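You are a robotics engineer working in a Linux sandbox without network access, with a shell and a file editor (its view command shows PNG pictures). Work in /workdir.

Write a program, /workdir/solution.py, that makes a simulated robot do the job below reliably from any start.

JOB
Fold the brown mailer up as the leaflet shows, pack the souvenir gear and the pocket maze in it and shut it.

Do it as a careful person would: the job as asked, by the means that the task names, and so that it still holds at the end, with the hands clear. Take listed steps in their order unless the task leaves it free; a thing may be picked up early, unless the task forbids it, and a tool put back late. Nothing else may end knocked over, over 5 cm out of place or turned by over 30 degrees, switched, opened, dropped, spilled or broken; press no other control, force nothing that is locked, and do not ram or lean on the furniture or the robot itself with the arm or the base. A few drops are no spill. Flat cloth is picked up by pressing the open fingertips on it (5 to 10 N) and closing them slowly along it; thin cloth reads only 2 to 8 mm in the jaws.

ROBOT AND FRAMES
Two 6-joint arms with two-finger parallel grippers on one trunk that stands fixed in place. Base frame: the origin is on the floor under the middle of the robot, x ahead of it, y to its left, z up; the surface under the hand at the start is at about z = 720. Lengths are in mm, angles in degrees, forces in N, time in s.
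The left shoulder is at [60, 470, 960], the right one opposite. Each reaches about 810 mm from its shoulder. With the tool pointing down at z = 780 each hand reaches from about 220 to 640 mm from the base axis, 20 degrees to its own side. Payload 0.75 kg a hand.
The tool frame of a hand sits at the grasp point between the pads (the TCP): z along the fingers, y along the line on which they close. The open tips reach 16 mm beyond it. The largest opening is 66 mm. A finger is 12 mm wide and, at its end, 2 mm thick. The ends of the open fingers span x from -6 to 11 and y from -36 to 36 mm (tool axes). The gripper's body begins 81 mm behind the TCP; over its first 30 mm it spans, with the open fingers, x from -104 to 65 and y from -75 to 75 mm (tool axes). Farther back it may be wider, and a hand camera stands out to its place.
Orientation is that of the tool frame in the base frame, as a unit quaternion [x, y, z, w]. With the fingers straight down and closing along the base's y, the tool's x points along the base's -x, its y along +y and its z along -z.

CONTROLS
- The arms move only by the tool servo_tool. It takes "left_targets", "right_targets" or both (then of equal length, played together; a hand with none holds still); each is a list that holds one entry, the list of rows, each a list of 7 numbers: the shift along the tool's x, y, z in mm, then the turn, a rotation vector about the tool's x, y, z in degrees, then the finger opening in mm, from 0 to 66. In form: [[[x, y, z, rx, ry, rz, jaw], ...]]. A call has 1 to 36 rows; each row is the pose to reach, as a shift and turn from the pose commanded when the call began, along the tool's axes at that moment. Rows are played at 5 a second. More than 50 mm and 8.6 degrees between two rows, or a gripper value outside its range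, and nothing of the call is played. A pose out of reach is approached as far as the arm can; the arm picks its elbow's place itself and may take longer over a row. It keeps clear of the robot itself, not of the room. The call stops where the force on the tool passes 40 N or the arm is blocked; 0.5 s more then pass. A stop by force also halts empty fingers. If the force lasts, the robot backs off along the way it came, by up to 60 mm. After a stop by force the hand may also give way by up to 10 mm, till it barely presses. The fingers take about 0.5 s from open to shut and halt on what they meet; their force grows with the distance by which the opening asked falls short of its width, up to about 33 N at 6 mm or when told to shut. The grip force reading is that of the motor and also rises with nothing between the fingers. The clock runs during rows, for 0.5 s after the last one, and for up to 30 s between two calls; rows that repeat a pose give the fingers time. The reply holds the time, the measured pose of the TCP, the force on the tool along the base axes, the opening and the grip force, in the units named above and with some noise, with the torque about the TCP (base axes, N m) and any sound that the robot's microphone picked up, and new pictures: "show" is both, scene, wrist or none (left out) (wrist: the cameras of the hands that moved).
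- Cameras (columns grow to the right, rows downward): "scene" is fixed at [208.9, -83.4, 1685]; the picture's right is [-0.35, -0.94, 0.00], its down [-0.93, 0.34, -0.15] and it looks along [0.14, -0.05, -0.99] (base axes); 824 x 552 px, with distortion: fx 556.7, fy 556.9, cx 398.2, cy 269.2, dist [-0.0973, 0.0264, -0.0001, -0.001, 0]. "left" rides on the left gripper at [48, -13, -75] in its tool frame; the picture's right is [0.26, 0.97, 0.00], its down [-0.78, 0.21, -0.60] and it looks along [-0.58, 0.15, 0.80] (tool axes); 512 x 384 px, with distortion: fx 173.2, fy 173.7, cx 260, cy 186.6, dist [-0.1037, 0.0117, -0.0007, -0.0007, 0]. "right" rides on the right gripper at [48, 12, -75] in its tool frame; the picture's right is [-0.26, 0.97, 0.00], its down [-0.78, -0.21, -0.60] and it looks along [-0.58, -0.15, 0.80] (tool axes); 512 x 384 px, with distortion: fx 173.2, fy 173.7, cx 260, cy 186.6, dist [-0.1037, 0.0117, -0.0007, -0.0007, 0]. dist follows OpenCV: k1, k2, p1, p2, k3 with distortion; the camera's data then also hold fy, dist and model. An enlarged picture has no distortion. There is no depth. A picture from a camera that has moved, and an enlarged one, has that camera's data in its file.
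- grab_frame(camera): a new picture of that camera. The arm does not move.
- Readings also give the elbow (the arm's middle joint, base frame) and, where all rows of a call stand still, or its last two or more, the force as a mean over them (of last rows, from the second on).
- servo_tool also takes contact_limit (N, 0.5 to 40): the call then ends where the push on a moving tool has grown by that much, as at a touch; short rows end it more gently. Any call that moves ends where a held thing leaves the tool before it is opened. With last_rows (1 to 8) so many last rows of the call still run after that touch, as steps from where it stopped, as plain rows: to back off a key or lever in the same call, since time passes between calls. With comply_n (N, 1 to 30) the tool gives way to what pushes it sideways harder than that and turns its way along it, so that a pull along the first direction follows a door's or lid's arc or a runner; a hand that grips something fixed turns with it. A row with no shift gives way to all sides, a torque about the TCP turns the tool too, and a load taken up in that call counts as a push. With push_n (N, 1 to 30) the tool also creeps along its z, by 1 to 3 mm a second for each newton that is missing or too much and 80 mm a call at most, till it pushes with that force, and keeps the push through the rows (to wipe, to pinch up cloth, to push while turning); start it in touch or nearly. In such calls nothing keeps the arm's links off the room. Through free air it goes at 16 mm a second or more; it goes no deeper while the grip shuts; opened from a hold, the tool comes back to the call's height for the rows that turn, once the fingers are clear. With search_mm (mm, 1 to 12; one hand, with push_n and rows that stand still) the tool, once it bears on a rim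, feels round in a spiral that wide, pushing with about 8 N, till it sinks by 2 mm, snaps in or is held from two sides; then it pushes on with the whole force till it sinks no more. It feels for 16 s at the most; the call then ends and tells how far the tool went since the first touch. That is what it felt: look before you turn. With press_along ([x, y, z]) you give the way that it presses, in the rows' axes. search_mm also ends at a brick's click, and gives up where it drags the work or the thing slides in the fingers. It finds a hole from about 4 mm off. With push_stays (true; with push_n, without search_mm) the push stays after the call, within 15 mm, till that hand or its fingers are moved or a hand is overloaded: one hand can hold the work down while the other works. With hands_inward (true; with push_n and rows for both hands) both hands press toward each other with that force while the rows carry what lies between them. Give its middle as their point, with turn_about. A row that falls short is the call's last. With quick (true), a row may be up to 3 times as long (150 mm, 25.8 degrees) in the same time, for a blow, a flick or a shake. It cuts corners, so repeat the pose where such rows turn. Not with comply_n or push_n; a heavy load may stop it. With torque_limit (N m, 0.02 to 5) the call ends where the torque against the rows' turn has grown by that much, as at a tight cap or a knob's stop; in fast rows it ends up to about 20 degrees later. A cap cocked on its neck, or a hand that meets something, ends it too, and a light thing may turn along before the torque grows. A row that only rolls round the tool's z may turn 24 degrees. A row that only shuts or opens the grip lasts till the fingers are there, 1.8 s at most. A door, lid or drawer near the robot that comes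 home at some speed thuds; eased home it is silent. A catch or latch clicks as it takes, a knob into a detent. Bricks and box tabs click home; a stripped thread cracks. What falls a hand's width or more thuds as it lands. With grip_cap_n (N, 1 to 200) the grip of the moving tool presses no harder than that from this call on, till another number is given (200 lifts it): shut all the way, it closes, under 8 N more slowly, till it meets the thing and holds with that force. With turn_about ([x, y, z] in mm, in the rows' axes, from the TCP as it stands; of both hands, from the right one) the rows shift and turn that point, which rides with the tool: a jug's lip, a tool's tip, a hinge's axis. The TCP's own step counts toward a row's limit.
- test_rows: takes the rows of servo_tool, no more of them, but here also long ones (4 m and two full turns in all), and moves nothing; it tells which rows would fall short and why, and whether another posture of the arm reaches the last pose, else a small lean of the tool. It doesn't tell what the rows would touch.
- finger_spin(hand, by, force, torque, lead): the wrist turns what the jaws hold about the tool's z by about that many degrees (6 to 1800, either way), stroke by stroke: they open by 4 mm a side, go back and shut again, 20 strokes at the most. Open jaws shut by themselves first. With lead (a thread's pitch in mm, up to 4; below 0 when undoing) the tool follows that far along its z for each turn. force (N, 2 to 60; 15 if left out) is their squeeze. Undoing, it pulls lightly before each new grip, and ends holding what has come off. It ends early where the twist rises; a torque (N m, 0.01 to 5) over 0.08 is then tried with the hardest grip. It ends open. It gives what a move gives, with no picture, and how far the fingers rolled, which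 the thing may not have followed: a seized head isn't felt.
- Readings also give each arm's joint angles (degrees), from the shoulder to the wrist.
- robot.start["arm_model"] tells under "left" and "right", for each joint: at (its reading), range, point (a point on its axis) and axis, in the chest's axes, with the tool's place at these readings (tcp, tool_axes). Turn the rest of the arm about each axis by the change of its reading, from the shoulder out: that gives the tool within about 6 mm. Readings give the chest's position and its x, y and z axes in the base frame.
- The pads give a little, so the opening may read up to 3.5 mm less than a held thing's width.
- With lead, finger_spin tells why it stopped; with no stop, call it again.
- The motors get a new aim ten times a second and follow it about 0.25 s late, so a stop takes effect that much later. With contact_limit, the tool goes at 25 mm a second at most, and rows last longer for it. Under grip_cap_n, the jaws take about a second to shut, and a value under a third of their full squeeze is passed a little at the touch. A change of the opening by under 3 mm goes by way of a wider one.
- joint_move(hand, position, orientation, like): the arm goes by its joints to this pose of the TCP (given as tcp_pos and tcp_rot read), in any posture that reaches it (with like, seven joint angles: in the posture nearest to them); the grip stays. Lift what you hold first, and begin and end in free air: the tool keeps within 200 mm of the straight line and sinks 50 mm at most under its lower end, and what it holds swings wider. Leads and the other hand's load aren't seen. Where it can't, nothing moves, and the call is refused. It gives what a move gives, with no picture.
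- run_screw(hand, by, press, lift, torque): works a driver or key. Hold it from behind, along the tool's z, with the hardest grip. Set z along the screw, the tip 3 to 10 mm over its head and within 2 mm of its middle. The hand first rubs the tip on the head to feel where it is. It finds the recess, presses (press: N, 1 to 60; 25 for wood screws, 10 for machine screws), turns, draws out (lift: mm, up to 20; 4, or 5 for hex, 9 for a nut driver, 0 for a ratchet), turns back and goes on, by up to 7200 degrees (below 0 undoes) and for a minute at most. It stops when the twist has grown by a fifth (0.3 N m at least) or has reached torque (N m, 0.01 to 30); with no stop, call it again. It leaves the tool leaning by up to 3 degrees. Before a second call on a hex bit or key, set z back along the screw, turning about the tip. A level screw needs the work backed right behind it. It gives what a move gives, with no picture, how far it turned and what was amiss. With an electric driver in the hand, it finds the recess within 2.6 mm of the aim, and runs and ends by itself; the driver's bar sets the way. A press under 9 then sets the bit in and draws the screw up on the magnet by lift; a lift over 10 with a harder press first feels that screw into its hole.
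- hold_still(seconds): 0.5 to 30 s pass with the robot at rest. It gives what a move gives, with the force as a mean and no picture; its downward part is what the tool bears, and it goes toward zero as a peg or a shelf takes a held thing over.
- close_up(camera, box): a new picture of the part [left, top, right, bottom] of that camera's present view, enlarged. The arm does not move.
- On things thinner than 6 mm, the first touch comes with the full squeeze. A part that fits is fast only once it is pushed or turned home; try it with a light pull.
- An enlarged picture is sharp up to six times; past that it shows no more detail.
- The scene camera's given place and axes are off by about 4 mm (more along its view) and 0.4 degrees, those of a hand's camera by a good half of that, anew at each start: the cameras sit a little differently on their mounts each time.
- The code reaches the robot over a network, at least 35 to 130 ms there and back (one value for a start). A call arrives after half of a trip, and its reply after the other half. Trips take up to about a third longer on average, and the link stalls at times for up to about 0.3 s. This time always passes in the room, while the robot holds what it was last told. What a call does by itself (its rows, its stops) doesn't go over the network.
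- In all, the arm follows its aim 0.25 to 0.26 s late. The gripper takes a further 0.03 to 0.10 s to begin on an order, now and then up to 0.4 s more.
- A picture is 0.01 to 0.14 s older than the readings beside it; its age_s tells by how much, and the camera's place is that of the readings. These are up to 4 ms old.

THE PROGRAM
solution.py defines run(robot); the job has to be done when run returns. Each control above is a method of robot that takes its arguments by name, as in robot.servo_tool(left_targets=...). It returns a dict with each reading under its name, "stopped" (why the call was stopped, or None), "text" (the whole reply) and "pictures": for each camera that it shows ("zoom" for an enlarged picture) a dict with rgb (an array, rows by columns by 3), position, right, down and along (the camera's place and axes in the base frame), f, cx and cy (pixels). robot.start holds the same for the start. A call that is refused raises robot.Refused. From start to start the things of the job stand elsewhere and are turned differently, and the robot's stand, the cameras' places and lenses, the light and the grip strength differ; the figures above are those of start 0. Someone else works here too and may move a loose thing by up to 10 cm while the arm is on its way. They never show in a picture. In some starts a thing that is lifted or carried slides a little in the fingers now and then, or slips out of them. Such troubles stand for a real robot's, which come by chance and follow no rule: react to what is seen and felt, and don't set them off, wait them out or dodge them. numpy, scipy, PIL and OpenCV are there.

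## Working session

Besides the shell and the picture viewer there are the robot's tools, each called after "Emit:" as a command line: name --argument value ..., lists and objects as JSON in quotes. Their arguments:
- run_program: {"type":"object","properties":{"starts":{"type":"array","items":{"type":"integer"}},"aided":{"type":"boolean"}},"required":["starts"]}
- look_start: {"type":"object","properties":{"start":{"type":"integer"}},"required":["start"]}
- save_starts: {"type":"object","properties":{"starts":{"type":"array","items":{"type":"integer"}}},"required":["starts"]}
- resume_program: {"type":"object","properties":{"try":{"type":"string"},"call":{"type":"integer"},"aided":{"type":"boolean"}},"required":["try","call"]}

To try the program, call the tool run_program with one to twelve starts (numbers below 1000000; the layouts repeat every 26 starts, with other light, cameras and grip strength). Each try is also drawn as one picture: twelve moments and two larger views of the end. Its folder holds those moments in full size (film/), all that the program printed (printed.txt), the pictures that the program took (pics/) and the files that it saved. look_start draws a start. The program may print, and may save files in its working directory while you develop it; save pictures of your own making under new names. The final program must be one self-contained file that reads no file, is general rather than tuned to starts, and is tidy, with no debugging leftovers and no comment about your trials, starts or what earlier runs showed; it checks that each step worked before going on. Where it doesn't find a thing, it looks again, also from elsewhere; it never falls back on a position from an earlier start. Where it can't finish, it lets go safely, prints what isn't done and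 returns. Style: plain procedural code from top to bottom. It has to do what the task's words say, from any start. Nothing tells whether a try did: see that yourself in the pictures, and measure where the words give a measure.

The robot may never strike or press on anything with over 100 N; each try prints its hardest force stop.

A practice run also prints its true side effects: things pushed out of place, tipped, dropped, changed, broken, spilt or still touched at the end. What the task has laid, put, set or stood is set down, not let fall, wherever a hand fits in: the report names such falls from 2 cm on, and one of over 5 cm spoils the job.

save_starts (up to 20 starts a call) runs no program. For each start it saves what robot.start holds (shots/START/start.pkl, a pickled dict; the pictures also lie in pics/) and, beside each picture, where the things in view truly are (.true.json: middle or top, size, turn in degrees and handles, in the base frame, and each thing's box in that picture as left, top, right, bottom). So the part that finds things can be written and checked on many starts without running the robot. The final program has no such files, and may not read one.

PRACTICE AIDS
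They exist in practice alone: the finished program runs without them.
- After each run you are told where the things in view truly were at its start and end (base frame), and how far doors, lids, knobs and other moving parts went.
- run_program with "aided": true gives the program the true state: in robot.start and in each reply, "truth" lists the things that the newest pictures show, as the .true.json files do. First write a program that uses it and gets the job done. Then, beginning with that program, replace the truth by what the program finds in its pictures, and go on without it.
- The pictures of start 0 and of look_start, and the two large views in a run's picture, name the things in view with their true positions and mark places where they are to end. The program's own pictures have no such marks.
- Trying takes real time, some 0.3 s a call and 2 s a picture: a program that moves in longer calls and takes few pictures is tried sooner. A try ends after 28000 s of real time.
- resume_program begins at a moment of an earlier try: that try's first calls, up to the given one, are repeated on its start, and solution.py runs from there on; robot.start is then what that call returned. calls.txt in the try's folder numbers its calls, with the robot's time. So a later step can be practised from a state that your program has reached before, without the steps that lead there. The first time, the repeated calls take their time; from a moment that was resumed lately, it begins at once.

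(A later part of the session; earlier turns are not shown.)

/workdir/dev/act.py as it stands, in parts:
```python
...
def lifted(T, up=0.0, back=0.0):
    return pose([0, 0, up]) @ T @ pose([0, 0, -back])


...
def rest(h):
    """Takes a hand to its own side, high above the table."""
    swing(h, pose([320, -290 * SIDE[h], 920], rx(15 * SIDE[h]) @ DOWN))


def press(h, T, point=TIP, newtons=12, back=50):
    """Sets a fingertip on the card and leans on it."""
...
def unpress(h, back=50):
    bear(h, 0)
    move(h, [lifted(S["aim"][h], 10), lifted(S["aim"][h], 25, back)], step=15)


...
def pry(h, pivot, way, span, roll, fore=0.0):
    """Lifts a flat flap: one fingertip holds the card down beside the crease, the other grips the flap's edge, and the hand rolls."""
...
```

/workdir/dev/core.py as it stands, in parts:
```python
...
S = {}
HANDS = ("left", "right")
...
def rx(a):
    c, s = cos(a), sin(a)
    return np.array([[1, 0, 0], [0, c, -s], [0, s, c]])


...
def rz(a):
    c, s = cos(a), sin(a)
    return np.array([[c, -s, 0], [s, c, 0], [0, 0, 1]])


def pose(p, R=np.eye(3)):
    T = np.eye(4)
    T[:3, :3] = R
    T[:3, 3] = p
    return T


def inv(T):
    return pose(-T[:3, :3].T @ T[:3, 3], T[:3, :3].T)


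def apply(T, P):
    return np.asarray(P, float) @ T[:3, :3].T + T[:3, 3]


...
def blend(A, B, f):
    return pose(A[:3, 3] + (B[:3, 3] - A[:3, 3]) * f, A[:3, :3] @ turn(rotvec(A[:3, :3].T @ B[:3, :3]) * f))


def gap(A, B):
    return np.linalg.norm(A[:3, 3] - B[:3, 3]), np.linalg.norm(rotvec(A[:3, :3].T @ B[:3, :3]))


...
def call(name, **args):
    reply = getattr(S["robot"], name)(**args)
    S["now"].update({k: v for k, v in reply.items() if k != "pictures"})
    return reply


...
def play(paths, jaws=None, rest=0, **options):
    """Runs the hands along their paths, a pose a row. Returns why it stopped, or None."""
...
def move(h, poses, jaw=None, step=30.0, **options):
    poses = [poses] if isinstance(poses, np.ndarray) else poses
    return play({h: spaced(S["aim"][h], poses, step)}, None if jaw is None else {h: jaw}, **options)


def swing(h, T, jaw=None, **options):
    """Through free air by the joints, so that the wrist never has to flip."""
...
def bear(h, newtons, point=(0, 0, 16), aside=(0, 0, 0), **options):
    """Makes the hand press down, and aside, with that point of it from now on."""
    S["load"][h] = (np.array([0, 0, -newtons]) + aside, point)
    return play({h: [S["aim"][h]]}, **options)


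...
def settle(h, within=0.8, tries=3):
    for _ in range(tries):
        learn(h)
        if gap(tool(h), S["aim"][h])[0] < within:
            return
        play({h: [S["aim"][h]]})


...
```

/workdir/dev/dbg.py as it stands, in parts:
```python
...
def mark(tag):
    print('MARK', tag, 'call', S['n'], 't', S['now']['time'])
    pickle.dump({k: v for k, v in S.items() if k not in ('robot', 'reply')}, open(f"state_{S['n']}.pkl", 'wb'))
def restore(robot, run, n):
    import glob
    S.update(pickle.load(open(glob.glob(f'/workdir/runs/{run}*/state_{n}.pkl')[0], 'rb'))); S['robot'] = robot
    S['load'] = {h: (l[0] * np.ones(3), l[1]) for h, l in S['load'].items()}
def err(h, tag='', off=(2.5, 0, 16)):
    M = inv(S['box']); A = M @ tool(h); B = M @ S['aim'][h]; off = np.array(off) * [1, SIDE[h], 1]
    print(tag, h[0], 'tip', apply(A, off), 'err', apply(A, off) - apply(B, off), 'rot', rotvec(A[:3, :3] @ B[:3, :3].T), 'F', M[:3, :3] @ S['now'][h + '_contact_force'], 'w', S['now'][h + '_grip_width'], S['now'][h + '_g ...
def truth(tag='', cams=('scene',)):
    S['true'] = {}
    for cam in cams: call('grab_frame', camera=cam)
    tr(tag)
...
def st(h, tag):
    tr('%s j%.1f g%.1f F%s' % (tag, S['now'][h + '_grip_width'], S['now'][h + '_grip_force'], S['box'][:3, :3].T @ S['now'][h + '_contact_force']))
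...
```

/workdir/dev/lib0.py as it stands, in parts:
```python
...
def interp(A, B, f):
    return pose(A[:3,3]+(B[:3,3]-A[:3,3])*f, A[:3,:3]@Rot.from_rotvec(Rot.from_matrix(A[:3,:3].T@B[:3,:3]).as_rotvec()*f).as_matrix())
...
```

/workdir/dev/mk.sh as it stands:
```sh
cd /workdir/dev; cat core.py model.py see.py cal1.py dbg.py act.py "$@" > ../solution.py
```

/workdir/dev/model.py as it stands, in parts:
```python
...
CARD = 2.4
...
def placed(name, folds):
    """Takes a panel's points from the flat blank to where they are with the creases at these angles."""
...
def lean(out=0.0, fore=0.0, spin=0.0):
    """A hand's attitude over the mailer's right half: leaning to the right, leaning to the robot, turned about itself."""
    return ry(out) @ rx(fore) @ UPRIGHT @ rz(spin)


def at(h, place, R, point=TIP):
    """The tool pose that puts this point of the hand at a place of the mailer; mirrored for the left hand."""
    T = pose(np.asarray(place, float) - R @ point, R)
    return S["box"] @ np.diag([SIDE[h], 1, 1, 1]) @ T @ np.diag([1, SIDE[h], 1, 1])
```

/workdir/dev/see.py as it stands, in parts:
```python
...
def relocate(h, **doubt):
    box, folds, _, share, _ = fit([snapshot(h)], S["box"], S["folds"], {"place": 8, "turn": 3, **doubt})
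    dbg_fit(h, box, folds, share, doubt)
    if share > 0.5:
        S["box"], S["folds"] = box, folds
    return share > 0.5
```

```bash
cd /workdir/dev; cat see.py cal1.py dbg.py
```

```text
# ---------------------------------------------------------------- seeing the mailer

def edge_samples(outline):
    """Points along a panel's outline, each with the way the edge runs and the way out of the panel."""
    corners = np.array(outline, float)
    hand = np.sign(cv2.contourArea(corners.astype(np.float32), oriented=True))
    rows = []
    for a, b in zip(corners, np.roll(corners, -1, 0)):
        n = int(np.linalg.norm(b - a) / 4)
        way = unit(b - a)
        rows += [[[*(a + (b - a) * (i + 0.5) / n), 0], [*way, 0], [hand * way[1], -hand * way[0], 0]] for i in range(n)]
    return np.array(rows)


def stencil(outline):
    mask = np.zeros((600, 600), np.uint8)
    return cv2.fillPoly(mask, [np.round((np.array(outline) + 300) * 16).astype(np.int32)], 1, shift=4) > 0


EDGES = {name: edge_samples(panel[3]) for name, panel in PANELS.items()}
STENCILS = {name: stencil(panel[3]) for name, panel in PANELS.items()}


def camera_pose(picture):
    return pose(picture["position"], np.stack([picture["right"], picture["down"], picture["along"]], 1))


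def project(view, C, P):
    d = (P - C[:3, 3]) @ C[:3, :3]
    x, y = d[..., 0] / np.maximum(d[..., 2], 1e-3), d[..., 1] / np.maximum(d[..., 2], 1e-3)
    k1, k2, p1, p2, k3 = view["dist"]
    r = np.minimum(x * x + y * y, 7)
    g = 1 + k1 * r + k2 * r * r + k3 * r ** 3
    x, y = x * g + 2 * p1 * x * y + p2 * (r + 2 * x * x), y * g + p1 * (r + 2 * y * y) + 2 * p2 * x * y
    return np.clip(np.stack([view["cx"] + view["f"] * x, view["cy"] + view["fy"] * y], -1), -9999, 9999)


def sample(image, at_pixels):
    pixels = at_pixels.astype(np.float32)
    return cv2.remap(image, pixels[..., 0], pixels[..., 1], cv2.INTER_LINEAR, borderValue=(np.nan,) * 4)


def viewed(picture, C):
    """A picture with its camera's place and with how much each pixel looks like card."""
    view = {"f": picture["f"], "fy": picture.get("fy", picture["f"]), "cx": picture["cx"], "cy": picture["cy"],
            "dist": picture.get("dist", [0] * 5), "rgb": picture["rgb"], "C": C}
    rgb = picture["rgb"].astype(np.float32)
    light = cv2.blur(rgb.mean(2), (5, 5))
    dark = light < 0.27 * np.percentile(light, 85)
    ratio = ((rgb[..., 0] + 5) / (rgb[..., 2] + 5))[~dark]
    grey = np.clip(np.median(ratio[ratio < np.percentile(ratio, 3) + 0.2]), 0.85, 1.15)
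    hidden = cv2.dilate(cv2.erode(dark.astype(np.uint8), np.ones((3, 3))), np.ones((11, 11))) > 0
    tan = rgb[..., 0] - grey * rgb[..., 2]
    view["tan"] = np.where(hidden, np.nan, cv2.GaussianBlur(tan, (0, 0), 0.7))
    view["card"] = np.where(hidden, np.nan, cv2.GaussianBlur(np.clip(tan / (light + 20), 0, 0.25) * 4, (0, 0), 1.5))
    return view


def covered(eye, points, frames):
    """Whether the rays from the eye through these points meet one of the panels."""
    hit = np.zeros(len(points), bool)
    for name, F in frames.items():
        start, ways = apply(inv(F), eye), (points - eye) @ F[:3, :3]
        far = (CARD / 2 - start[2]) / np.where(ways[:, 2] == 0, 1e-9, ways[:, 2])
        cells = np.clip(np.round(start[:2] + far[:, None] * ways[:, :2] + 300), 0, 599).astype(int)
        hit |= (far > 0) & STENCILS[name][cells[:, 1], cells[:, 0]]
    return hit


def frames_of(box, folds):
    return {name: box @ placed(name, folds) for name in PANELS}


def silhouette(view, C, frames):
    """The samples of the mailer's outline in a view: their panels' points, and in the room a step of one pixel outward."""
    eye, own, places, steps = C[:3, 3], {}, [], []
    for name, F in frames.items():
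        own[name] = EDGES[name][:, 0] + [0, 0, CARD * (apply(inv(F), eye)[2] > CARD / 2)]
        P = apply(F, own[name])
        across = np.cross(EDGES[name][:, 1] @ F[:3, :3].T, P - eye)
        across /= np.linalg.norm(across, axis=1)[:, None]
        outward = (across * (EDGES[name][:, 2] @ F[:3, :3].T)).sum(1)
        places.append(P)
        steps.append(across * (np.sign(outward) * (np.abs(outward) > 0.15) * np.abs((P - eye) @ C[:3, 2]) / view["f"])[:, None])
    places, steps = np.vstack(places), np.vstack(steps)
    pixels = project(view, C, places)
    keep = steps.any(1) & (pixels > 4).all(1) & (pixels < np.array(view["tan"].shape[::-1]) - 5).all(1)
    for n in (3, 7):
        keep[keep] = ~covered(eye, (places + n * steps)[keep], frames)
    split = np.split(keep, np.cumsum([len(p) for p in own.values()])[:-1])
    return {name: own[name][k] for name, k in zip(own, split)}, places[keep], steps[keep]


def fit(views, box, folds, doubt, slack=(0.6, 0.25), radii=(10, 7, 5, 3, 2, 2)):
    """Lays the model's outline on the card's edges in the views.

    doubt tells how far the place, the turn and each named crease may be off, slack the same for the cameras.
    Returns the box's pose, the folds, the cameras, the share of the outline that was found, and the information matrix.
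    """
    names = [name for name in doubt if name in PANELS]
    sigma = np.r_[doubt["place"], doubt["place"], doubt["turn"], [doubt[name] for name in names], np.tile(np.repeat(slack, 3), len(views))]

    def state(x):
        cameras = [view["C"] @ nudge(c) for view, c in zip(views, x[3 + len(names):].reshape(-1, 6))]
        return box @ pose([x[0], x[1], 0], rz(x[2])), {**folds, **{n: folds.get(n, 0) + d for n, d in zip(names, x[3:])}}, cameras

    def pixels(x, owns):
        B, angles, cameras = state(x)
        frames = frames_of(B, angles)
        return np.vstack([project(view, C, np.vstack([apply(frames[name], P) for name, P in own.items()]))
                          for view, C, own in zip(views, cameras, owns)])

    x = np.zeros(len(sigma))
    for radius in radii:
        B, angles, cameras = state(x)
        owns, normals, profiles = [], [], []
        along = np.arange(-radius, radius + 0.01, 0.25)
        for view, C in zip(views, cameras):
            own, places, steps = silhouette(view, C, frames_of(B, angles))
            owns.append(own)
            if len(places):
                uv = project(view, C, places)
                way = project(view, C, places + steps) - uv
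                normals.append(way / np.linalg.norm(way, axis=1)[:, None])
                line = uv[:, None] + normals[-1][:, None] * along[:, None]
                profiles.append(sample(view["tan"], line - 0.6 * normals[-1][:, None]) - sample(view["tan"], line + 0.6 * normals[-1][:, None]))
        if not profiles:
            return box, folds, cameras, 0.0, None
        normal, profile = np.vstack(normals), np.vstack(profiles)
        clear = np.isfinite(profile[:, np.abs(along) <= 2]).all(1)
        profile = np.nan_to_num(profile)
        best = (profile * (1 - 0.4 * (along / radius) ** 2)).argmax(1)
        found = clear & (profile.max(1) > 4) & (best > 0) & (best < len(along) - 1)
        here = pixels(x, owns)
        J = np.stack([((pixels(x + 0.01 * e, owns) - here) * normal).sum(1) / 0.01 for e in np.eye(len(x))], 1)
        step = np.zeros(len(x))
        for spread in (radius, radius / 2, radius / 3, radius / 4, radius / 4):
            weight = found / (1 + ((along[best] - J @ step) / spread) ** 2) / 0.7 ** 2
            H = (J.T * weight) @ J + np.diag(sigma ** -2.0)
            step = np.linalg.solve(H, (J.T * weight) @ along[best] - x / sigma ** 2)
        x += step
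    good = found & (np.abs(along[best] - J @ step) < 1.0)
    return *state(x), good.sum() / max(clear.sum(), 40), H


def snapshot(h):
    """A view from the hand's camera."""
    return viewed(call("grab_frame", camera=h)["pictures"][h], tool(h) @ S["mount"][h])


def relocate(h, **doubt):
    box, folds, _, share, _ = fit([snapshot(h)], S["box"], S["folds"], {"place": 8, "turn": 3, **doubt})
    dbg_fit(h, box, folds, share, doubt)
    if share > 0.5:
        S["box"], S["folds"] = box, folds
    return share > 0.5

def aimed(view,B):
    _,P,steps=silhouette(view,view['C'],frames_of(B,{})); tries=[view['C']@nudge([0,0,0,a,b,c]) for a in range(-7,8) for b in range(-7,8) for c in range(-4,5,2)]
    both=np.stack([P-3*steps,P+3*steps])
    return max(tries,key=lambda C:np.nansum(-np.diff(sample(view['card'],project(view,C,both)),axis=0)))
DOWN=axes([0,0,-1],[0,1,0])
def calibrate():
    B=S['box']; obs=[]
    for h in HANDS: jump(h,pose([300,-380*SIDE[h],950],DOWN))
    for h in HANDS:
        s=SIDE[h]
        for x,y,z,tilt,pitch,spin in ((40,130,840,10,0,0),(70,60,810,35,0,-70),(110,40,830,5,-20,-80),(60,20,800,45,-10,10),(30,90,810,40,10,80),(90,110,830,10,-15,70)):
            T=pose([B[0,3]+x,B[1,3]-s*y,z],rx(s*tilt)@ry(pitch)@DOWN@rz(s*spin))
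            while solve(h,T) is None or solve(h,T)[2]<45: T[1,3]-=s*10
            swing(h,T,rest=1,show='wrist'); learn(h,.4); p=S['reply']['pictures'][h]
            view=viewed(p,camera_pose(p)); view['C']=aimed(view,B)
            _,_,(C,),share,H=fit([view],B,{},{'place':1e-3,'turn':1e-3},(15,5),(8,6,4,3,2,2)); C=inv(B)@C; print(round(share,2),end=' ')
            if share>.7: H=H[3:,3:]
            if share>.7: obs.append((h,joints(h),inv(reading(h))@camera_pose(p),C,np.linalg.cholesky(np.linalg.inv(np.linalg.inv(H)+np.diag([.15]*3+[.04]*3)**2)).T))
        swing(h,pose([300,-330*s,900],DOWN))
    mount={h:np.mean([o[2] for o in obs if o[0]==h],0) for h in HANDS}
    sig=np.r_[[.7,.3,.3,3,1.5,2.5,2,2,2,.25,.25,.25]*2,20,20,5]
    def parts(x): return {h:(x[12*i:12*i+6],mount[h]@nudge(x[12*i+6:12*i+12])) for i,h in enumerate(HANDS)},B@pose([x[24],x[25],0],rz(x[26]))
    def res(x):
        a,M=parts(x); R=[x/sig]
        for h,q,_,C,L in obs:
            D=inv(M@C)@forward(h,q+a[h][0])@a[h][1]; R.append(L@np.r_[D[:3,3],rotvec(D[:3,:3])])
        return np.concatenate(R)
    r=least_squares(res,np.zeros(27),method='lm'); a,S['box']=parts(r.x)
    S['offset']={h:a[h][0] for h in HANDS}; S['mount']={h:a[h][1] for h in HANDS}
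    print('calib',len(obs),np.sqrt(np.mean(r.fun[27:]**2)),r.x,S['box'][:3,3])
    for h in HANDS: S['aim'][h]=tool(h)


import pickle, os
np.set_printoptions(precision=1, suppress=True, linewidth=200)
_call = call
def call(name, **args):
    r = _call(name, **args); S['n'] = S.get('n', 0) + 1
    if 'truth' in r:
        S.setdefault('true', {}).update({t['name'].replace('brown mailer ', ''): t for t in r['truth']})
    if r.get('text') and any(k in r['text'] for k in ('click', 'thud', 'short', 'reach', 'heard', 'sound')): print('TEXT', S['n'], [l for l in r['text'].split('\n') if any(k in l for k in ('click', 'thud', 'short', 'reach', 'heard', 'sound'))])
    return r
def mark(tag):
    print('MARK', tag, 'call', S['n'], 't', S['now']['time'])
    pickle.dump({k: v for k, v in S.items() if k not in ('robot', 'reply')}, open(f"state_{S['n']}.pkl", 'wb'))
def restore(robot, run, n):
    import glob
    S.update(pickle.load(open(glob.glob(f'/workdir/runs/{run}*/state_{n}.pkl')[0], 'rb'))); S['robot'] = robot
    S['load'] = {h: (l[0] * np.ones(3), l[1]) for h, l in S['load'].items()}
def err(h, tag='', off=(2.5, 0, 16)):
    M = inv(S['box']); A = M @ tool(h); B = M @ S['aim'][h]; off = np.array(off) * [1, SIDE[h], 1]
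    print(tag, h[0], 'tip', apply(A, off), 'err', apply(A, off) - apply(B, off), 'rot', rotvec(A[:3, :3] @ B[:3, :3].T), 'F', M[:3, :3] @ S['now'][h + '_contact_force'], 'w', S['now'][h + '_grip_width'], S['now'][h + '_grip_force'])
def truth(tag='', cams=('scene',)):
    S['true'] = {}
    for cam in cams: call('grab_frame', camera=cam)
    tr(tag)
def tr(tag=''):
    d = S.get('true', {}); m = d.get('brown mailer', {})
    print(tag, 'TRUTH', m.get('centre'), m.get('yaw'), m.get('tilt'), ' '.join(''.join(w[0] for w in k.split()) + '=%.1f' % v['now'] for k, v in sorted(d.items()) if 'now' in v and abs(v['now']) > 0.7))
    S['true'] = {}
def st(h, tag):
    tr('%s j%.1f g%.1f F%s' % (tag, S['now'][h + '_grip_width'], S['now'][h + '_grip_force'], S['box'][:3, :3].T @ S['now'][h + '_contact_force']))
def dbg_fit(h, box, folds, share, doubt):
    D = inv(S['box']) @ box
    print('  fit', h, '%.2f' % share, box[:2, 3], '%.1f' % np.degrees(np.arctan2(box[1, 0], box[0, 0])), 'moved', D[:2, 3], ' '.join(''.join(w[0] for w in k.split()) + '=%.1f' % folds[k] for k in doubt if k in PANELS))
```

```bash
cd /workdir/dev; cat act.py e13.py plan.py show.py
```

```text
# ---------------------------------------------------------------- basic acts

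def lifted(T, up=0.0, back=0.0):
    return pose([0, 0, up]) @ T @ pose([0, 0, -back])


def sided(h, point):
    return np.array(point) * [1, SIDE[h], 1]


def rest(h):
    """Takes a hand to its own side, high above the table."""
    swing(h, pose([320, -290 * SIDE[h], 920], rx(15 * SIDE[h]) @ DOWN))


def press(h, T, point=TIP, newtons=12, back=50):
    """Sets a fingertip on the card and leans on it."""
    swing(h, lifted(T, 25, back), jaw=0)
    move(h, lifted(T, 9))
    learn(h)
    move(h, T, step=3)
    bear(h, newtons, sided(h, point))


def unpress(h, back=50):
    bear(h, 0)
    move(h, [lifted(S["aim"][h], 10), lifted(S["aim"][h], 25, back)], step=15)


def drag(goal):
    """Slides the flat blank to this pose under a fingertip of each hand."""
    start, paths = S["box"], {}
    n = int(np.ceil(max(gap(start, goal)[0] / 8, gap(start, goal)[1] / 3, 2)))
    for h in HANDS:
        for out in range(0, 50, 5):
            R = rx(out * SIDE[h]) @ DOWN
            places = [apply(blend(start, goal, i / n), [125 * SIDE[h], 30, CARD]) for i in range(n + 1)]
            paths[h] = [pose(p - R @ TIP, R) for p in places]
            if all(reachable(h, lifted(T, up), 12) for T in paths[h] for up in (0, 60)):
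                break
        press(h, paths[h][0], newtons=10)
    play({h: paths[h][1:] for h in HANDS})
    for h in HANDS:
        bear(h, 0)
    for h in HANDS:
        unpress(h)
    S["box"] = goal


def pry(h, pivot, way, span, roll, fore=0.0):
    """Lifts a flat flap: one fingertip holds the card down beside the crease, the other grips the flap's edge, and the hand rolls."""
    spin = 0 if way[0] else 90 * way[1]
    R0 = lean(0, fore, spin)
    side = np.sign(R0[:2, 1] @ way)
    wide = min(66.0, span + 5)

    def rolled(angle, jaw, height=CARD):
        return at(h, [*pivot, height], turn([way[1] * angle, -way[0] * angle, 0]) @ R0, (2.5 + 6 * np.sign(fore), -side * jaw / 2, 16))

    first = -np.degrees(CARD / wide) - 0.2
    swing(h, rolled(first, wide, 100), jaw=wide)
    move(h, rolled(first, wide, 45), rest=1)
    learn(h)
    relocate(h)
    move(h, rolled(first, wide, 9), step=12)
    settle(h)
    move(h, rolled(first, wide), step=3)
    tip = sided(h, (2.5, -side * wide / 2, 16))
    bear(h, 22, tip)
    move(h, rolled(first, span), jaw=span - 15, grip_cap_n=7, rest=3)
    st(h, 'shut')
    bear(h, 24, tip, -3 * S["box"][:3, :2] @ [way[0] * SIDE[h], way[1]])
    move(h, rolled(first + 0.7, span), grip_cap_n=13, rest=1)
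    st(h, 'firm')
    play({h: [rolled(a, span - 2) for a in np.r_[np.arange(first + 1.3, 1, 0.6), np.arange(1.5, roll + 0.1, 1.5)]]}, show='wrist')
    st(h, 'rolled')
    held = S["now"][h + "_grip_width"] > span - 11
    play({h: [rolled(a, span - 2) for a in np.arange(roll - 3, roll - 16, -3)]})
    bear(h, 8, tip)
    move(h, rolled(roll - 15, span + 4), jaw=span + 4, grip_cap_n=200, rest=1)
    bear(h, 0)
    move(h, [lifted(S["aim"][h], 0, 15), lifted(S["aim"][h], 70, 15)], step=12)
    return held
def fork(h,a,u,r,tilt,under,jaw=66):
    return at(h,apply(placed('back',{'back':a}),[u,52.4+r,-under]),rx(a*.5)@lean(tilt,0,0),(2.5,-jaw/2,16))
def raise_back():
    h='left'
    swing(h,lifted(fork(h,0,150,118,57,-5),90),jaw=66)
    press('right',at('right',[68,-34,CARD],lean(45,5,0)),newtons=24)
    move(h,fork(h,0,145,118,57,-15)); settle(h)
    move(h,[fork(h,0,136,118,57,-3.5),fork(h,0,100,118,57,-3.5),fork(h,6,92,115,60,-2),fork(h,12,82,112,62,1),fork(h,20,72,110,66,1)],step=6)
    move(h,[fork(h,a,72,110,np.interp(a,[20,45],[66,83]),0) for a in np.arange(24,109,4)],show='both'); tr('top')
    move(h,[fork(h,a,72,110,83,0) for a in np.arange(104,70,-4)])
    move(h,lifted(S['aim'][h],0,100)); unpress('right'); truth('after',('scene','left'))
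    S['folds']['back']=90
def run(robot):
    begin(robot); S['n']=0
    m=[t for t in robot.start['truth'] if t['name']=='brown mailer'][0]
    S['box']=pose([*m['centre'][:2],720],rz(m['yaw']))
    try:
        calibrate(); h='left'
        drag(pose([297,110,720],rz(-90))); rest('right')
        print(pry(h,(69,173),(1,0),58,33)); truth('after',('scene',h)); S['folds']['left wing']=15
        raise_back(); rest('left'); rest('right'); mark('back up')
        for h in HANDS:
            swing(h,at(h,[190,-20,130],lean(25,0,-60)),jaw=66,rest=1); relocate(h,back=10,lid=3); rest(h)
    except Failed as e: print(e)
import os
D=os.path.dirname(os.path.abspath(__file__))
exec(open(D+'/core.py').read()); exec(open(D+'/model.py').read())
from scipy.spatial import cKDTree
np.set_printoptions(precision=1,suppress=True,linewidth=200)
def boxpts(x0,x1,y0,y1,z0,z1,st=6):
    g=np.stack(np.meshgrid(*[np.linspace(a,b,max(2,int((b-a)/st)+2)) for a,b in((x0,x1),(y0,y1),(z0,z1))],indexing='ij'),-1)
    m=np.ones(g.shape[:3],bool); m[1:-1,1:-1,1:-1]=False
    return g[m]
def finger(jaw):
    P=[]
    for z in np.r_[np.arange(16,-20,-2.),np.arange(-20,-77,-4.)]:
        d=16-z; yi=jaw/2+0.095*d; yo=jaw/2+np.interp(d,[0,46,68,92],[2,20.5,27,27])
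        x0=np.interp(d,[0,70,76,92],[-3.5,-26,-18,-18]); x1=np.interp(d,[0,66,76,92],[8.5,30,18,18])
        p=boxpts(x0,x1,yi,yo,z,z,4); P+= [p,p*[1,-1,1]]
    return np.unique(np.vstack(P).round(2),axis=0)
BODY={'rail':boxpts(-20,20,-75,75,-101,-76),'motor':boxpts(-38,22,-22,22,-136,-90),'d405':np.vstack([boxpts(-113,-62,-24,24,-138,-100),boxpts(-62,-38,-24,24,-138,-115)]),
      'cam':np.vstack([boxpts(38,64,-24,24,-96,-73),boxpts(20,40,-16,16,-92,-84)]),'wrist':boxpts(-30,30,-30,30,-215,-136,10)}
_F={}
def cloud(jaw):
    j=int(round(jaw))
    if j not in _F:
        f=finger(j); d=dict(BODY); d['tip']=f[f[:,2]>4]; d['finger']=f[f[:,2]<=4]; _F[j]=d
    return _F[j]
def armpts(h,q):
    T,pts,pins=chain(h,q); a,b=pts[2],pts[3]; d=unit(b-a); e=unit(np.cross(d,[0,0,1])); f=np.cross(d,e)
    return np.array([a+(b-a)*t+30*(cos(k)*e+sin(k)*f) for t in np.linspace(0,1.05,22) for k in range(0,360,45)])
DT={}
for n,(_,_,_,o) in PANELS.items():
    im=np.full((900,900),255,np.uint8); cv2.fillPoly(im,[np.round((np.array(o)+450)*16).astype(np.int32)],0,shift=4); DT[n]=cv2.distanceTransform(im,cv2.DIST_L2,5)
ik=solve
def world(h,T,jaw):
    d={k:apply(T,p) for k,p in cloud(jaw).items()}; q=ik(h,T)
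    if q is not None: d['arm']=armpts(h,q)
    return d,q
def clear(h,T,jaw,folds,skip=(),other=None):
    """list of (clearance,what)"""
    W,q=world(h,T,jaw); out=[]
    if q is None: return [(-99,'reach')],None
    out+=[((q[2]-28)*1.0,'stretch'),((q[4]-8)*1.5,'q5'),(HIGH[4]-q[4],'q5max'),(165-abs(q[3]),'q4'),(165-abs(q[5]),'q6'),((HIGH[1]-q[1])*2,'q2'),((HIGH[2]-q[2]),'q3')]
    names=list(W); allp=np.vstack([W[k] for k in names]); lab=np.concatenate([[i]*len(W[k]) for i,k in enumerate(names)]); ok=lab!=names.index('tip')
    d=np.where(lab<names.index('tip'),allp[:,2]-720,99); out.append((d.min(),names[lab[d.argmin()]]+'-table'))
    d=np.maximum(allp[:,0]-170,allp[:,2]-852); out.append((d.min(),names[lab[d.argmin()]]+'-platform'))
    for n in PANELS:
        if n=='floor': continue
        p=apply(inv(S['box']@placed(n,folds)),allp); ij=np.clip(np.round(p[:,:2]+450).astype(int),0,899)
        d=np.hypot(DT[n][ij[:,1],ij[:,0]],np.maximum(np.abs(p[:,2]-1.2)-1.2,0))
        flat=abs(placed(n,folds)[2,2]-1)<1e-3 and placed(n,folds)[2,3]<1
        if flat or any(k in n for k in skip): d=np.where(lab<names.index('tip'),d,99)
        out.append((d.min(),names[lab[d.argmin()]]+'-'+n))
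    if other is not None:
        d=other.query(allp[::2])[0]; out.append((d.min(),names[lab[::2][d.argmin()]]+'-other'))
    return sorted(out),q
def tree(h,T,jaw): return cKDTree(np.vstack(list(world(h,T,jaw)[0].values())))
def report(tag,h,frames,skip=(),other=None,n=4):
    best={}; Q=[]
    for T,jaw,folds in frames:
        o,q=clear(h,T,jaw,folds,skip,other); Q.append(q)
        for c,w in o: best[w]=min(best.get(w,99),c)
    o=sorted((c,w) for w,c in best.items())
    if tag is not None:
        Qa=np.array([q for q in Q if q is not None]).reshape(-1,6)
        print(tag,' '.join('%s %.0f;'%(w,c) for c,w in o[:n]),'| q3',Qa[:,2].round()[[0,-1]] if len(Qa) else '','q4',Qa[:,3].round()[[0,-1]] if len(Qa) else '','q5min',Qa[:,4].min().round() if len(Qa) else '','q6',Qa[:,5].round()[[0,-1]] if len(Qa) else '')
    return o[0][0]
def draw(hands,folds,name='a'):
    ims=[]
    for ax in ((0,2),(1,2),(0,1)):
        im=np.full((520,620,3),255,np.uint8)
        def px(P): return np.round(np.c_[310+P[:,ax[0]]*1.1,(470 if ax[1]==2 else 330)-P[:,ax[1]]*1.1]).astype(np.int32)
        for h,T,jaw in hands:
            for p in px(apply(inv(S['box']),np.vstack(list(world(h,T,jaw)[0].values())))): cv2.circle(im,tuple(map(int,p)),0,(200,80,0) if h=='left' else (0,120,0),-1)
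        for n,(_,_,_,o) in PANELS.items(): cv2.polylines(im,[px(apply(placed(n,folds),np.c_[o,[1.2]*len(o)]))],True,(0,60,200),1,cv2.LINE_AA)
        ims.append(im)
    cv2.imwrite(f'/workdir/pics/{name}.png',np.hstack(ims))
def setbox(x,y,yaw=-90): S['box']=pose([x,y,720],rz(yaw))
def sym(**k):
    d={}
    for n,a in k.items():
        n=n.replace('_',' ')
        if n in PANELS: d[n]=a
        else:
            for h in HANDS: d[f'{h} {n}']=a
    return d
import sys
from u import *
run=glob.glob('/workdir/runs/'+sys.argv[1]+'*')[0]
pat=sys.argv[2].split(','); n=int(sys.argv[3]); sc=float(sys.argv[4]); sl=eval('np.s_['+(sys.argv[5] if len(sys.argv)>5 else ':')+']'); crop=eval('np.s_['+(sys.argv[6] if len(sys.argv)>6 else ':,:')+']')
f=sorted(x for p in pat for x in glob.glob(f'{run}/pics/*{p}*.png') if '000_' not in x) if pat!=['film'] else sorted(glob.glob(run+'/film/*.png'))
f=np.array(f)[sl]
ims=[]
for x in f:
    im=cv2.imread(x)[crop]; im=cv2.resize(im,None,fx=sc,fy=sc,interpolation=cv2.INTER_AREA if sc<1 else cv2.INTER_CUBIC); cv2.putText(im,os.path.basename(x)[:-4],(3,14),0,.5,(0,0,255),1); ims.append(im)
cv2.imwrite('/workdir/pics/a.png',tile(ims,n)); print(len(ims))
```

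View /workdir/start0/pics/000_scene.png

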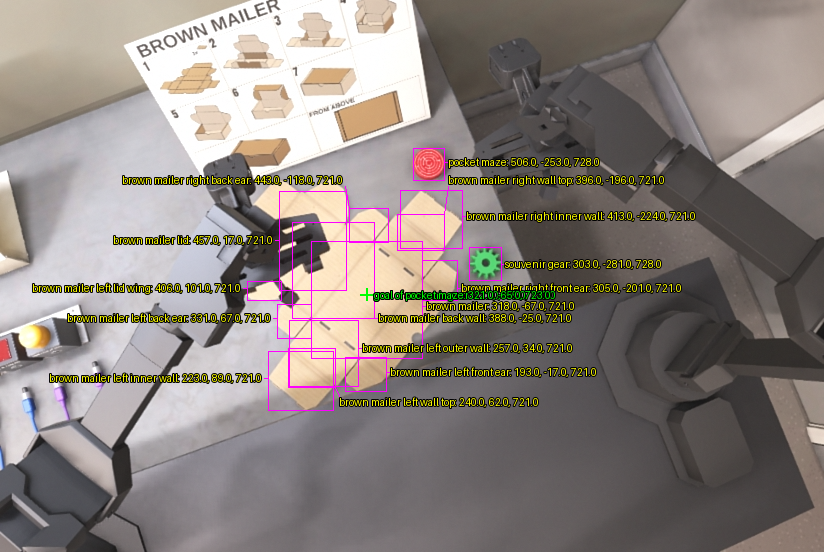

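```bash
cd /workdir/dev; cat u.py; cat p3.py; cat e14.py; ls ../runs | tail -5; tail -30 ../runs/032_start23/printed.txt; python3 show.py 032 film 4 0.5
```

```text
import pickle,json,cv2,numpy as np,glob,os
def start(i): return pickle.load(open(f'/workdir/shots/{i}/start.pkl','rb'))
def truth(i):
    d={}
    for c in ['scene','left','right']:
        d.update({x['name']:x for x in json.load(open(f'/workdir/shots/{i}/pics/000_{c}.true.json'))['things']})
    return d
def loadpic(path):
    p=json.load(open(path.replace('.png','.json')))
    p={k:(np.array(v) if isinstance(v,list) else v) for k,v in p.items()}
    p['rgb']=cv2.imread(path)[:,:,::-1].copy()
    return p
def proj(p,P):
    P=np.asarray(P,float); d=P-p['position']
    z=d@p['along']; x=d@p['right']/z; y=d@p['down']/z
    if 'dist' in p and p['dist'] is not None:
        k1,k2,p1,p2,k3=p['dist']; r=x*x+y*y; g=1+k1*r+k2*r*r+k3*r**3
        x,y=x*g+2*p1*x*y+p2*(r+2*x*x), y*g+p1*(r+2*y*y)+2*p2*x*y
    o=np.stack([p['cx']+p['f']*x,p['cy']+p.get('fy',p['f'])*y],-1)
    o[z<=0]=-1e4
    return o
def ray(p,uv):
    uv=np.asarray(uv,float).reshape(-1,1,2)
    K=np.array([[p['f'],0,p['cx']],[0,p.get('fy',p['f']),p['cy']],[0,0,1]])
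    n=cv2.undistortPointsIter(uv,K,np.array(p.get('dist',np.zeros(5)),float),None,None,(3,50,1e-9)).reshape(-1,2)
    return n[:,:1]*p['right']+n[:,1:]*p['down']+p['along']
def onz(p,uv,z):
    r=ray(p,uv); return p['position']+r*((z-p['position'][2])/r[:,2:])
def top(p,z,x0,x1,y0,y1,s):
    xs=np.arange(x1,x0,-s); ys=np.arange(y1,y0,-s)
    X,Y=np.meshgrid(xs,ys,indexing='ij')
    uv=proj(p,np.stack([X,Y,np.full_like(X,z)],-1)).astype(np.float32)
    return cv2.remap(p['rgb'],uv[...,0],uv[...,1],cv2.INTER_LINEAR)
def tile(ims,n):
    ims=list(ims)
    h=max(i.shape[0] for i in ims); w=max(i.shape[1] for i in ims)
    ims=[cv2.copyMakeBorder(i,0,h-i.shape[0],0,w-i.shape[1],0) for i in ims]
    while len(ims)%n: ims.append(np.zeros_like(ims[0]))
    return np.vstack([np.hstack(ims[k:k+n]) for k in range(0,len(ims),n)])
from plan import *
def arc(h,name,a,along,R,r,over,jaw,folds={}):
    pass
for x,y in ((340,30),(350,30),(340,50)):
    setbox(x,y); print('box',x,y)
    F={'back':48,'left wing':15}
    for hh in HANDS: report(' drag',hh,[(at(hh,[130,-10,2.4],lean(30,0,0)),0,F)],skip=('outer','top'))
    for spin in (90,-90):
        sg=np.sign(lean(0,0,spin)[1,1])
        report(f' frontpry {spin}','left',[(at('left',[50,-49.5,2.4],rx(-a)@lean(0,0,spin),(2.5,sg*30,16)),60,{**F,'front':a}) for a in (0,20,33)],skip=('front',))
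        H=at('right',[62,15,2.4],lean(40,0,0)); t=tree('right',H,0)
        fr=[]
        for a in (14,40,70,100,130):
            R=rx(np.interp(a,[70,130],[8,0]))@lean(0,0,spin); e=apply(placed('front',{'front':a}),[50,-111.8 if a<80 else -102,0])
            fr.append((at('left',e,R,(2.5,-sg*33,7 if a<80 else 16)),66,{**F,'front':a}))
        report(f' frontpush {spin}','left',fr,skip=('front',),other=t)
    report(' holder','right',[(H,0,{**F,'front':a}) for a in (0,90,130)],skip=('outer',))
    H=at('right',[140,-10,2.4],lean(35,0,0)); t=tree('right',H,0)
    report(' holder2','right',[(H,0,{**F,'front':85,'back':a,'lid':5}) for a in (50,90,110,125,135)],skip=('outer','top'))
    for out,yaw,spin in ((55,25,0),(60,20,0),(65,10,0),(60,20,-45),(60,20,45)):
        report(f' back2 {out} {yaw} {spin}','left',[(at('left',apply(placed('back',{'back':a}),[62,165,-3]),rz(yaw)@lean(out,0,spin)),0,{**F,'front':85,'back':a}) for a in (40,70,100,135)],skip=('lid',),other=t,n=5)
def fork(h,a,u,r,tilt,under,jaw=66):
    return at(h,apply(placed('back',{'back':a}),[u,52.4+r,-under]),rx(a*.5)@lean(tilt,0,0),(2.5,-jaw/2,16))
def run(robot):
    restore(robot,'032',70)
    try:
        S['folds']['back']=48; h='left'
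        swing(h,at(h,[190,-20,130],lean(25,0,-60)),jaw=66,rest=1); relocate(h,back=10,lid=3)
        press('right',at('right',[68,-34,CARD],lean(45,5,0)),newtons=24)
        swing(h,lifted(fork(h,40,72,110,83,0),20,110)); move(h,lifted(fork(h,40,72,110,83,0),0,100)); move(h,fork(h,40,72,110,83,0)); truth('in')
        def go(a0,a1): move(h,[fork(h,a,72,110,83,0) for a in np.linspace(a0,a1,int(abs(a1-a0)/4)+1)],show='both'); tr('at %d'%a1)
        for hold in (0,5,25):
            go(40,108)
            if hold: call('hold_still',seconds=hold); truth('held %d'%hold)
            go(108,76); go(76,60); go(60,44); call('hold_still',seconds=3); truth('rest')
    except Failed as e: print(e)
029_start23
030_start23
031_start23
032_start23
033_start23
1.0 0.96 0.98 0.98 0.88 0.99 1.0 0.91 1.0 0.95 0.92 0.94 calib 12 1.3605776042373707 [ 0.1  0.5 -0.4 -0.2 -0.1 -3.3  0.3  0.9 -4.3 -0.1  0.2  0.2  0.4  0.4 -0.5 -1.5  0.9  0.3  1.2 -1.9  1.2 -0.  -0.  -0.   0.4 -0.2 -0.7] [296.8 -27.3 720. ]
  fit left 0.92 [302.3 106.8] -91.5 moved [3.2 5.3] 
shut j57.0 g5.9 F[-2.  -3.4 20.6] TRUTH [302.0, 106.0, 722.0] -91.0 0 rwt=0.8
firm j56.8 g12.3 F[-5.1 -7.1 23.1] TRUTH [302.0, 106.0, 722.0] -91.0 0 llw=1.3
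rolled j47.5 g8.4 F[ -9.6 -10.3  22.9] TRUTH [302.0, 106.0, 722.0] -91.0 0 llw=36.7
True
after TRUTH [301.0, 103.0, 722.0] -92.0 0 llw=14.4
top TRUTH [304.0, 102.0, 722.0] -94.0 0 bw=107.2 llw=16.1 l=6.8 rwt=0.8
after TRUTH [304.0, 103.0, 721.0] -94.0 0 bw=48.2 llw=15.1 rwt=0.8
MARK back up call 70 t 151.9
  fit left 0.93 [304.3 104. ] -94.4 moved [2.8 2. ] b=48.7 l=2.0
  fit right 0.98 [303.9 101.5] -94.2 moved [ 2.5 -0.3] b=46.8 l=2.4
12
```

View /workdir/pics/a.png

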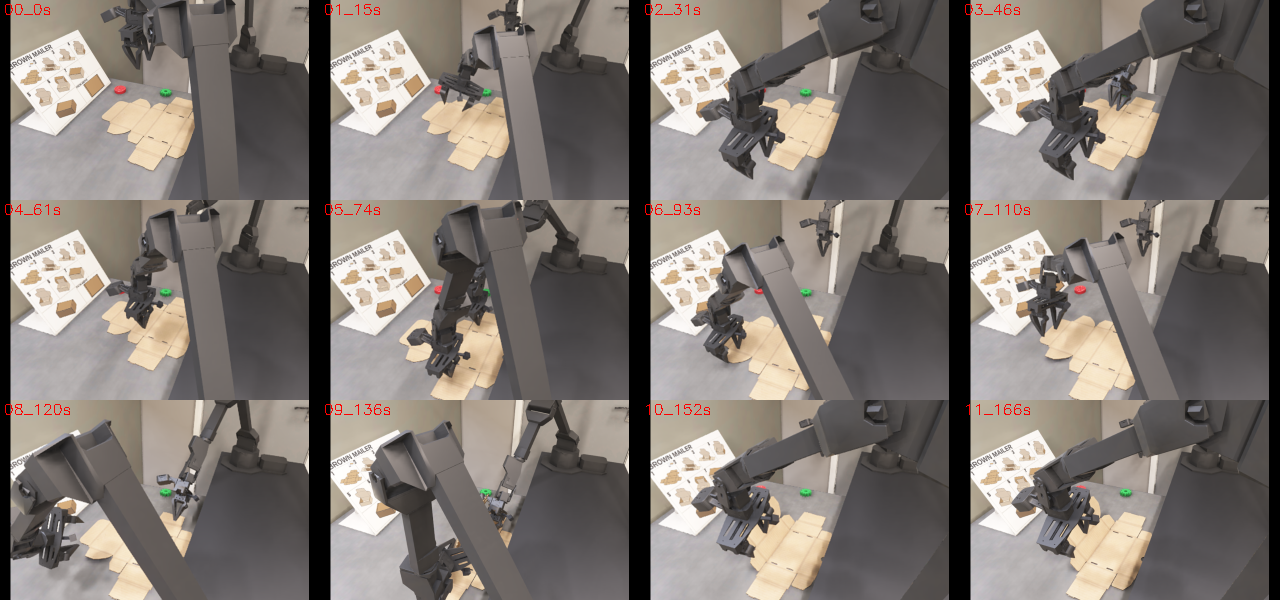

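```bash
cd /workdir/dev; cat > e15.py <<'EOF'
def shift(goal, u=130, v=-10, out=30):
    start = S["box"]
    n = int(np.ceil(max(gap(start, goal)[0] / 8, gap(start, goal)[1] / 3, 2)))
    paths = {}
    for h in HANDS:
        paths[h] = [blend(start, goal, i / n) @ inv(start) @ at(h, [u, v, CARD], lean(out)) for i in range(n + 1)]
        press(h, paths[h][0], newtons=10)
    play({h: paths[h][1:] for h in HANDS})
    for h in HANDS: bear(h, 0)
    for h in HANDS: unpress(h)
    S["box"] = goal
def look(h, tag, where=(190,-20,130), R=None, **doubt):
    swing(h,at(h,where,lean(25,0,-60) if R is None else R),jaw=66,rest=1); relocate(h,**doubt); truth(tag,('scene',h))
def front_pad(a, inset=0.0):
    R = rx(np.interp(a,[70,130],[8,0]))@lean(0,0,-90); sg=np.sign(R[1,1])
    deep = np.interp(a,[80,100],[0,9])
    e = apply(placed('front',{'front':a}),[50,-111.8+deep+inset,0])
    return at('left',e,R,(2.5,-sg*33,7+deep))
def front_push(a0, a1):
    h='left'
    press('right',at('right',[66,22,CARD],lean(42,0,0)),newtons=20)
    T=pose(S['box'][:3,:3]@[0,-7,0])@front_pad(a0)
    swing(h,lifted(T,60),jaw=66); move(h,T,step=15); settle(h)
    move(h,front_pad(a0,1),step=3); st(h,'touch')
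    play({h:[front_pad(a,np.interp(a,[a0,a0+10,60,80],[1,4,4,0])) for a in np.arange(a0+2,62,3)]},show='wrist'); st(h,'60'); err(h)
    play({h:[front_pad(a,np.interp(a,[a0,a0+10,60,80],[1,4,4,0])) for a in np.arange(64,a1+1,4)]},show='both'); st(h,'top'); err(h)
    call('hold_still',seconds=4)
    play({h:[front_pad(a) for a in np.arange(a1-4,70,-5)]})
    move(h,lifted(S['aim'][h],50)); unpress('right')
def run(robot):
    restore(robot,'032',70)
    try:
        S['folds']['back']=48; h='left'
        look(h,'start',back=10,lid=3); rest(h)
        shift(pose([350,30,720],rz(-90))); rest('right')
        look(h,'dragged',back=5); mark('dragged')
        print(pry(h,(50,-49.5),(0,-1),62,33)); S['folds']['front']=14; look(h,'pried',front=10); mark('front pried')
        front_push(S['folds']['front'],130); rest('right'); S['folds']['front']=82; look(h,'pushed',front=15); rest(h); mark('front up')
    except Failed as e: print(e)
EOF
sh mk.sh e15.py; python3 - <<'EOF'
import sys; sys.path.insert(0,'/workdir/dev')
from plan import *
print(lean(0,0,-90), lean(0,0,90))
EOF
```

```text
[[ 1. -0.  0.]
 [-0. -1.  0.]
 [ 0.  0. -1.]] [[-1. -0.  0.]
 [-0.  1.  0.]
 [ 0.  0. -1.]]
```

Emit:
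resume_program --try "032_start23" --call 70 --aided true

```text
start 23: the program ran to its end; ended at 252 s after 67 calls; force stops 0; side effects: none; picture: runs/034_start23/film.png
truly, at the start (base frame, mm): brown mailer middle [297.0, -27.0, 721.0], turned -95.0 degrees; souvenir gear middle [378.0, -250.0, 728.0], turned -75.0 degrees; brown mailer inside top [301.0, -27.0, 723.0], turned -95.0 degrees; pocket maze middle [591.0, -198.0, 728.0], turned 14.0 degrees; brown mailer left outer wall middle [308.0, 91.0, 721.0], turned to -0.0 degrees (shut 90.0, open 0.0); brown mailer left back ear middle [387.0, 73.0, 721.0], turned to 0.0 degrees (shut 90.0, open 0.0); brown mailer left wall top middle [311.0, 123.0, 721.0], turned to 0.0 degrees (shut 90.0, open 0.0); brown mailer left inner wall middle [314.0, 156.0, 721.0], turned to 0.0 degrees (shut 90.0, open 0.0); brown mailer back wall middle [379.0, -34.0, 721.0], turned to -0.0 degrees (shut 90.0, open 0.0); brown mailer left front ear middle [227.0, 88.0, 721.0], turned to -0.0 degrees (shut 90.0, open 0.0); brown mailer left lid wing middle [468.0, 56.0, 721.0], turned to 0.0 degrees (shut 90.0, open 0.0); brown mailer front wall middle [216.0, -19.0, 721.0], turned to 0.0 degrees (shut 90.0, open 0.0); brown mailer lid middle [459.0, -42.0, 721.0], turned to -0.0 degrees (shut 90.0, open 0.0); brown mailer right lid wing middle [450.0, -140.0, 721.0], turned to 0.0 degrees (shut 90.0, open 0.0); brown mailer right back ear middle [367.0, -142.0, 721.0], turned to 0.0 degrees (shut 90.0, open 0.0); brown mailer right inner wall middle [280.0, -209.0, 721.0], turned to 0.0 degrees (shut 90.0, open 0.0)
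truly, at the end (base frame, mm): brown mailer middle [355.0, 34.0, 721.0], turned -92.0 degrees; souvenir gear middle [378.0, -250.0, 728.0], turned -75.0 degrees; brown mailer inside top [359.0, 34.0, 723.0], turned -92.0 degrees; pocket maze middle [591.0, -198.0, 728.0], turned 14.0 degrees; brown mailer left inner wall middle [362.0, 217.0, 722.0], turned to -0.1 degrees (shut 90.0, open 0.0); brown mailer left front ear middle [296.0, 144.0, 748.0], turned to 0.2 degrees (shut 90.0, open 0.0); brown mailer left wall top middle [360.0, 185.0, 722.0], turned to 0.5 degrees (shut 90.0, open 0.0); brown mailer right inner wall middle [348.0, -149.0, 722.0], turned to -0.0 degrees (shut 90.0, open 0.0); brown mailer left outer wall middle [359.0, 152.0, 722.0], turned to 0.4 degrees (shut 90.0, open 0.0); brown mailer left back ear middle [432.0, 139.0, 741.0], turned to 0.3 degrees (shut 90.0, open 0.0); brown mailer left lid wing middle [488.0, 127.0, 801.0], turned to 14.5 degrees (shut 90.0, open 0.0); brown mailer right wall top middle [349.0, -117.0, 722.0], turned to 0.6 degrees (shut 90.0, open 0.0); purple plug middle [400.0, 468.0, 728.0], turned -90.0 degrees; brown mailer right front ear middle [288.0, -71.0, 748.0], turned to 0.1 degrees (shut 90.0, open 0.0); brown mailer right outer wall middle [351.0, -84.0, 722.0], turned to 0.3 degrees (shut 90.0, open 0.0); brown mailer right back ear middle [424.0, -77.0, 741.0], turned to 0.1 degrees (shut 90.0, open 0.0)
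truly, parts that move: brown mailer left outer wall turns from 90 (shut) to 0 (open) degrees: -0 at the start, -0.1 to 1 on the way, 0.4 at the end; brown mailer left back ear turns from 90 (shut) to 0 (open) degrees: 0 at the start, 0 to 0.3 on the way, 0.3 at the end; brown mailer left wall top turns from 90 (shut) to 0 (open) degrees: 0 at the start, 0 to 0.7 on the way, 0.5 at the end; brown mailer left inner wall turns from 90 (shut) to 0 (open) degrees: 0 at the start, -0.1 to 0 on the way, -0.1 at the end; brown mailer back wall turns from 90 (shut) to 0 (open) degrees: -0 at the start, -0 to 47.7 on the way, 43.2 at the end; brown mailer left front ear turns from 90 (shut) to 0 (open) degrees: -0 at the start, -0 to 0.2 on the way, 0.2 at the end; brown mailer left lid wing turns from 90 (shut) to 0 (open) degrees: 0 at the start, 0 to 14.6 on the way, 14.5 at the end; brown mailer front wall turns from 90 (shut) to 0 (open) degrees: 0 at the start, 0 to 119.8 on the way, 68.3 at the end
  fit left 0.94 [303.1 104.6] -94.0 moved [2.3 0.8] b=47.5 l=1.5
start TRUTH [302.0, 103.0, 721.0] -93.0 0 bw=47.7 llw=14.6 l=0.8
  fit left 0.85 [346.6  33.4] -90.8 moved [-3.4 -3.4] b=42.4
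dragged TRUTH [347.0, 32.0, 722.0] -90.0 0 bw=43.5 llw=14.6
MARK dragged call 95 t 183.4
  fit left 0.97 [346.2  29.7] -90.8 moved [ 3.6 -0.3] 
shut j61.9 g6.0 F[-4.6 -4.2 22.4] TRUTH [347.0, 32.0, 721.0] -90.0 0 bw=43.5 llw=14.6
firm j61.6 g11.6 F[-6.4 -5.6 26. ] TRUTH [347.0, 32.0, 722.0] -90.0 0 bw=43.5 fw=0.9 llw=14.6
rolled j55.3 g12.3 F[-10.3  -9.2  25.8] TRUTH [348.0, 32.0, 721.0] -90.0 0 bw=43.5 fw=35.4 llw=14.5 low=1.0
True
  fit left 0.82 [350.6  32.2] -90.9 moved [-2.5  4.3] f=12.0
pried TRUTH [351.0, 32.0, 721.0] -90.0 0 bw=43.3 fw=13.8 llw=14.5
MARK front pried call 117 t 212.8
touch j65.8 g0.1 F[-6.4 -3.3  3.4] TRUTH [351.0, 32.0, 721.0] -90.0 0 bw=43.3 fw=13.8
60 j65.8 g0.0 F[-2.  -3.5 -7. ] TRUTH [354.0, 33.0, 722.0] -91.0 0 bw=43.3 fw=49.1
 l tip [-52.9 -53.1  37.5] err [-2.9 -5.1 -6.3] rot [-1.   0.6 -0.5] F [-2.  -3.5 -7. ] w 65.8 0.0
top j65.8 g0.0 F[-8.3 -7.5  4.4] TRUTH [355.0, 34.0, 721.0] -92.0 0 bw=43.2 fw=119.0
 l tip [-48.3   8.5  43.2] err [ 1.7 -2.2  1.4] rot [-0.1 -0.3 -0.5] F [-8.3 -7.5  4.4] w 65.8 0.0
  fit left 0.82 [355.   35.4] -93.0 moved [-3.2  4.4] f=66.1
pushed TRUTH [355.0, 34.0, 721.0] -92.0 0 bw=43.2 fw=68.3 llw=14.5
MARK front up call 137 t 252.4
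```

```bash
cd /workdir/dev; ls ../runs/034_start23/pics | grep png | tr '\n' ' '; python3 show.py 034 left 4 0.75
```

```text
093_left.png 094_scene.png 095_left.png 117_left.png 118_scene.png 119_left.png 122_left.png 133_left.png 141_left.png 142_scene.png 143_left.png 151_left.png 153_left.png 153_scene.png 162_left.png 163_scene.png 164_left.png 12
```

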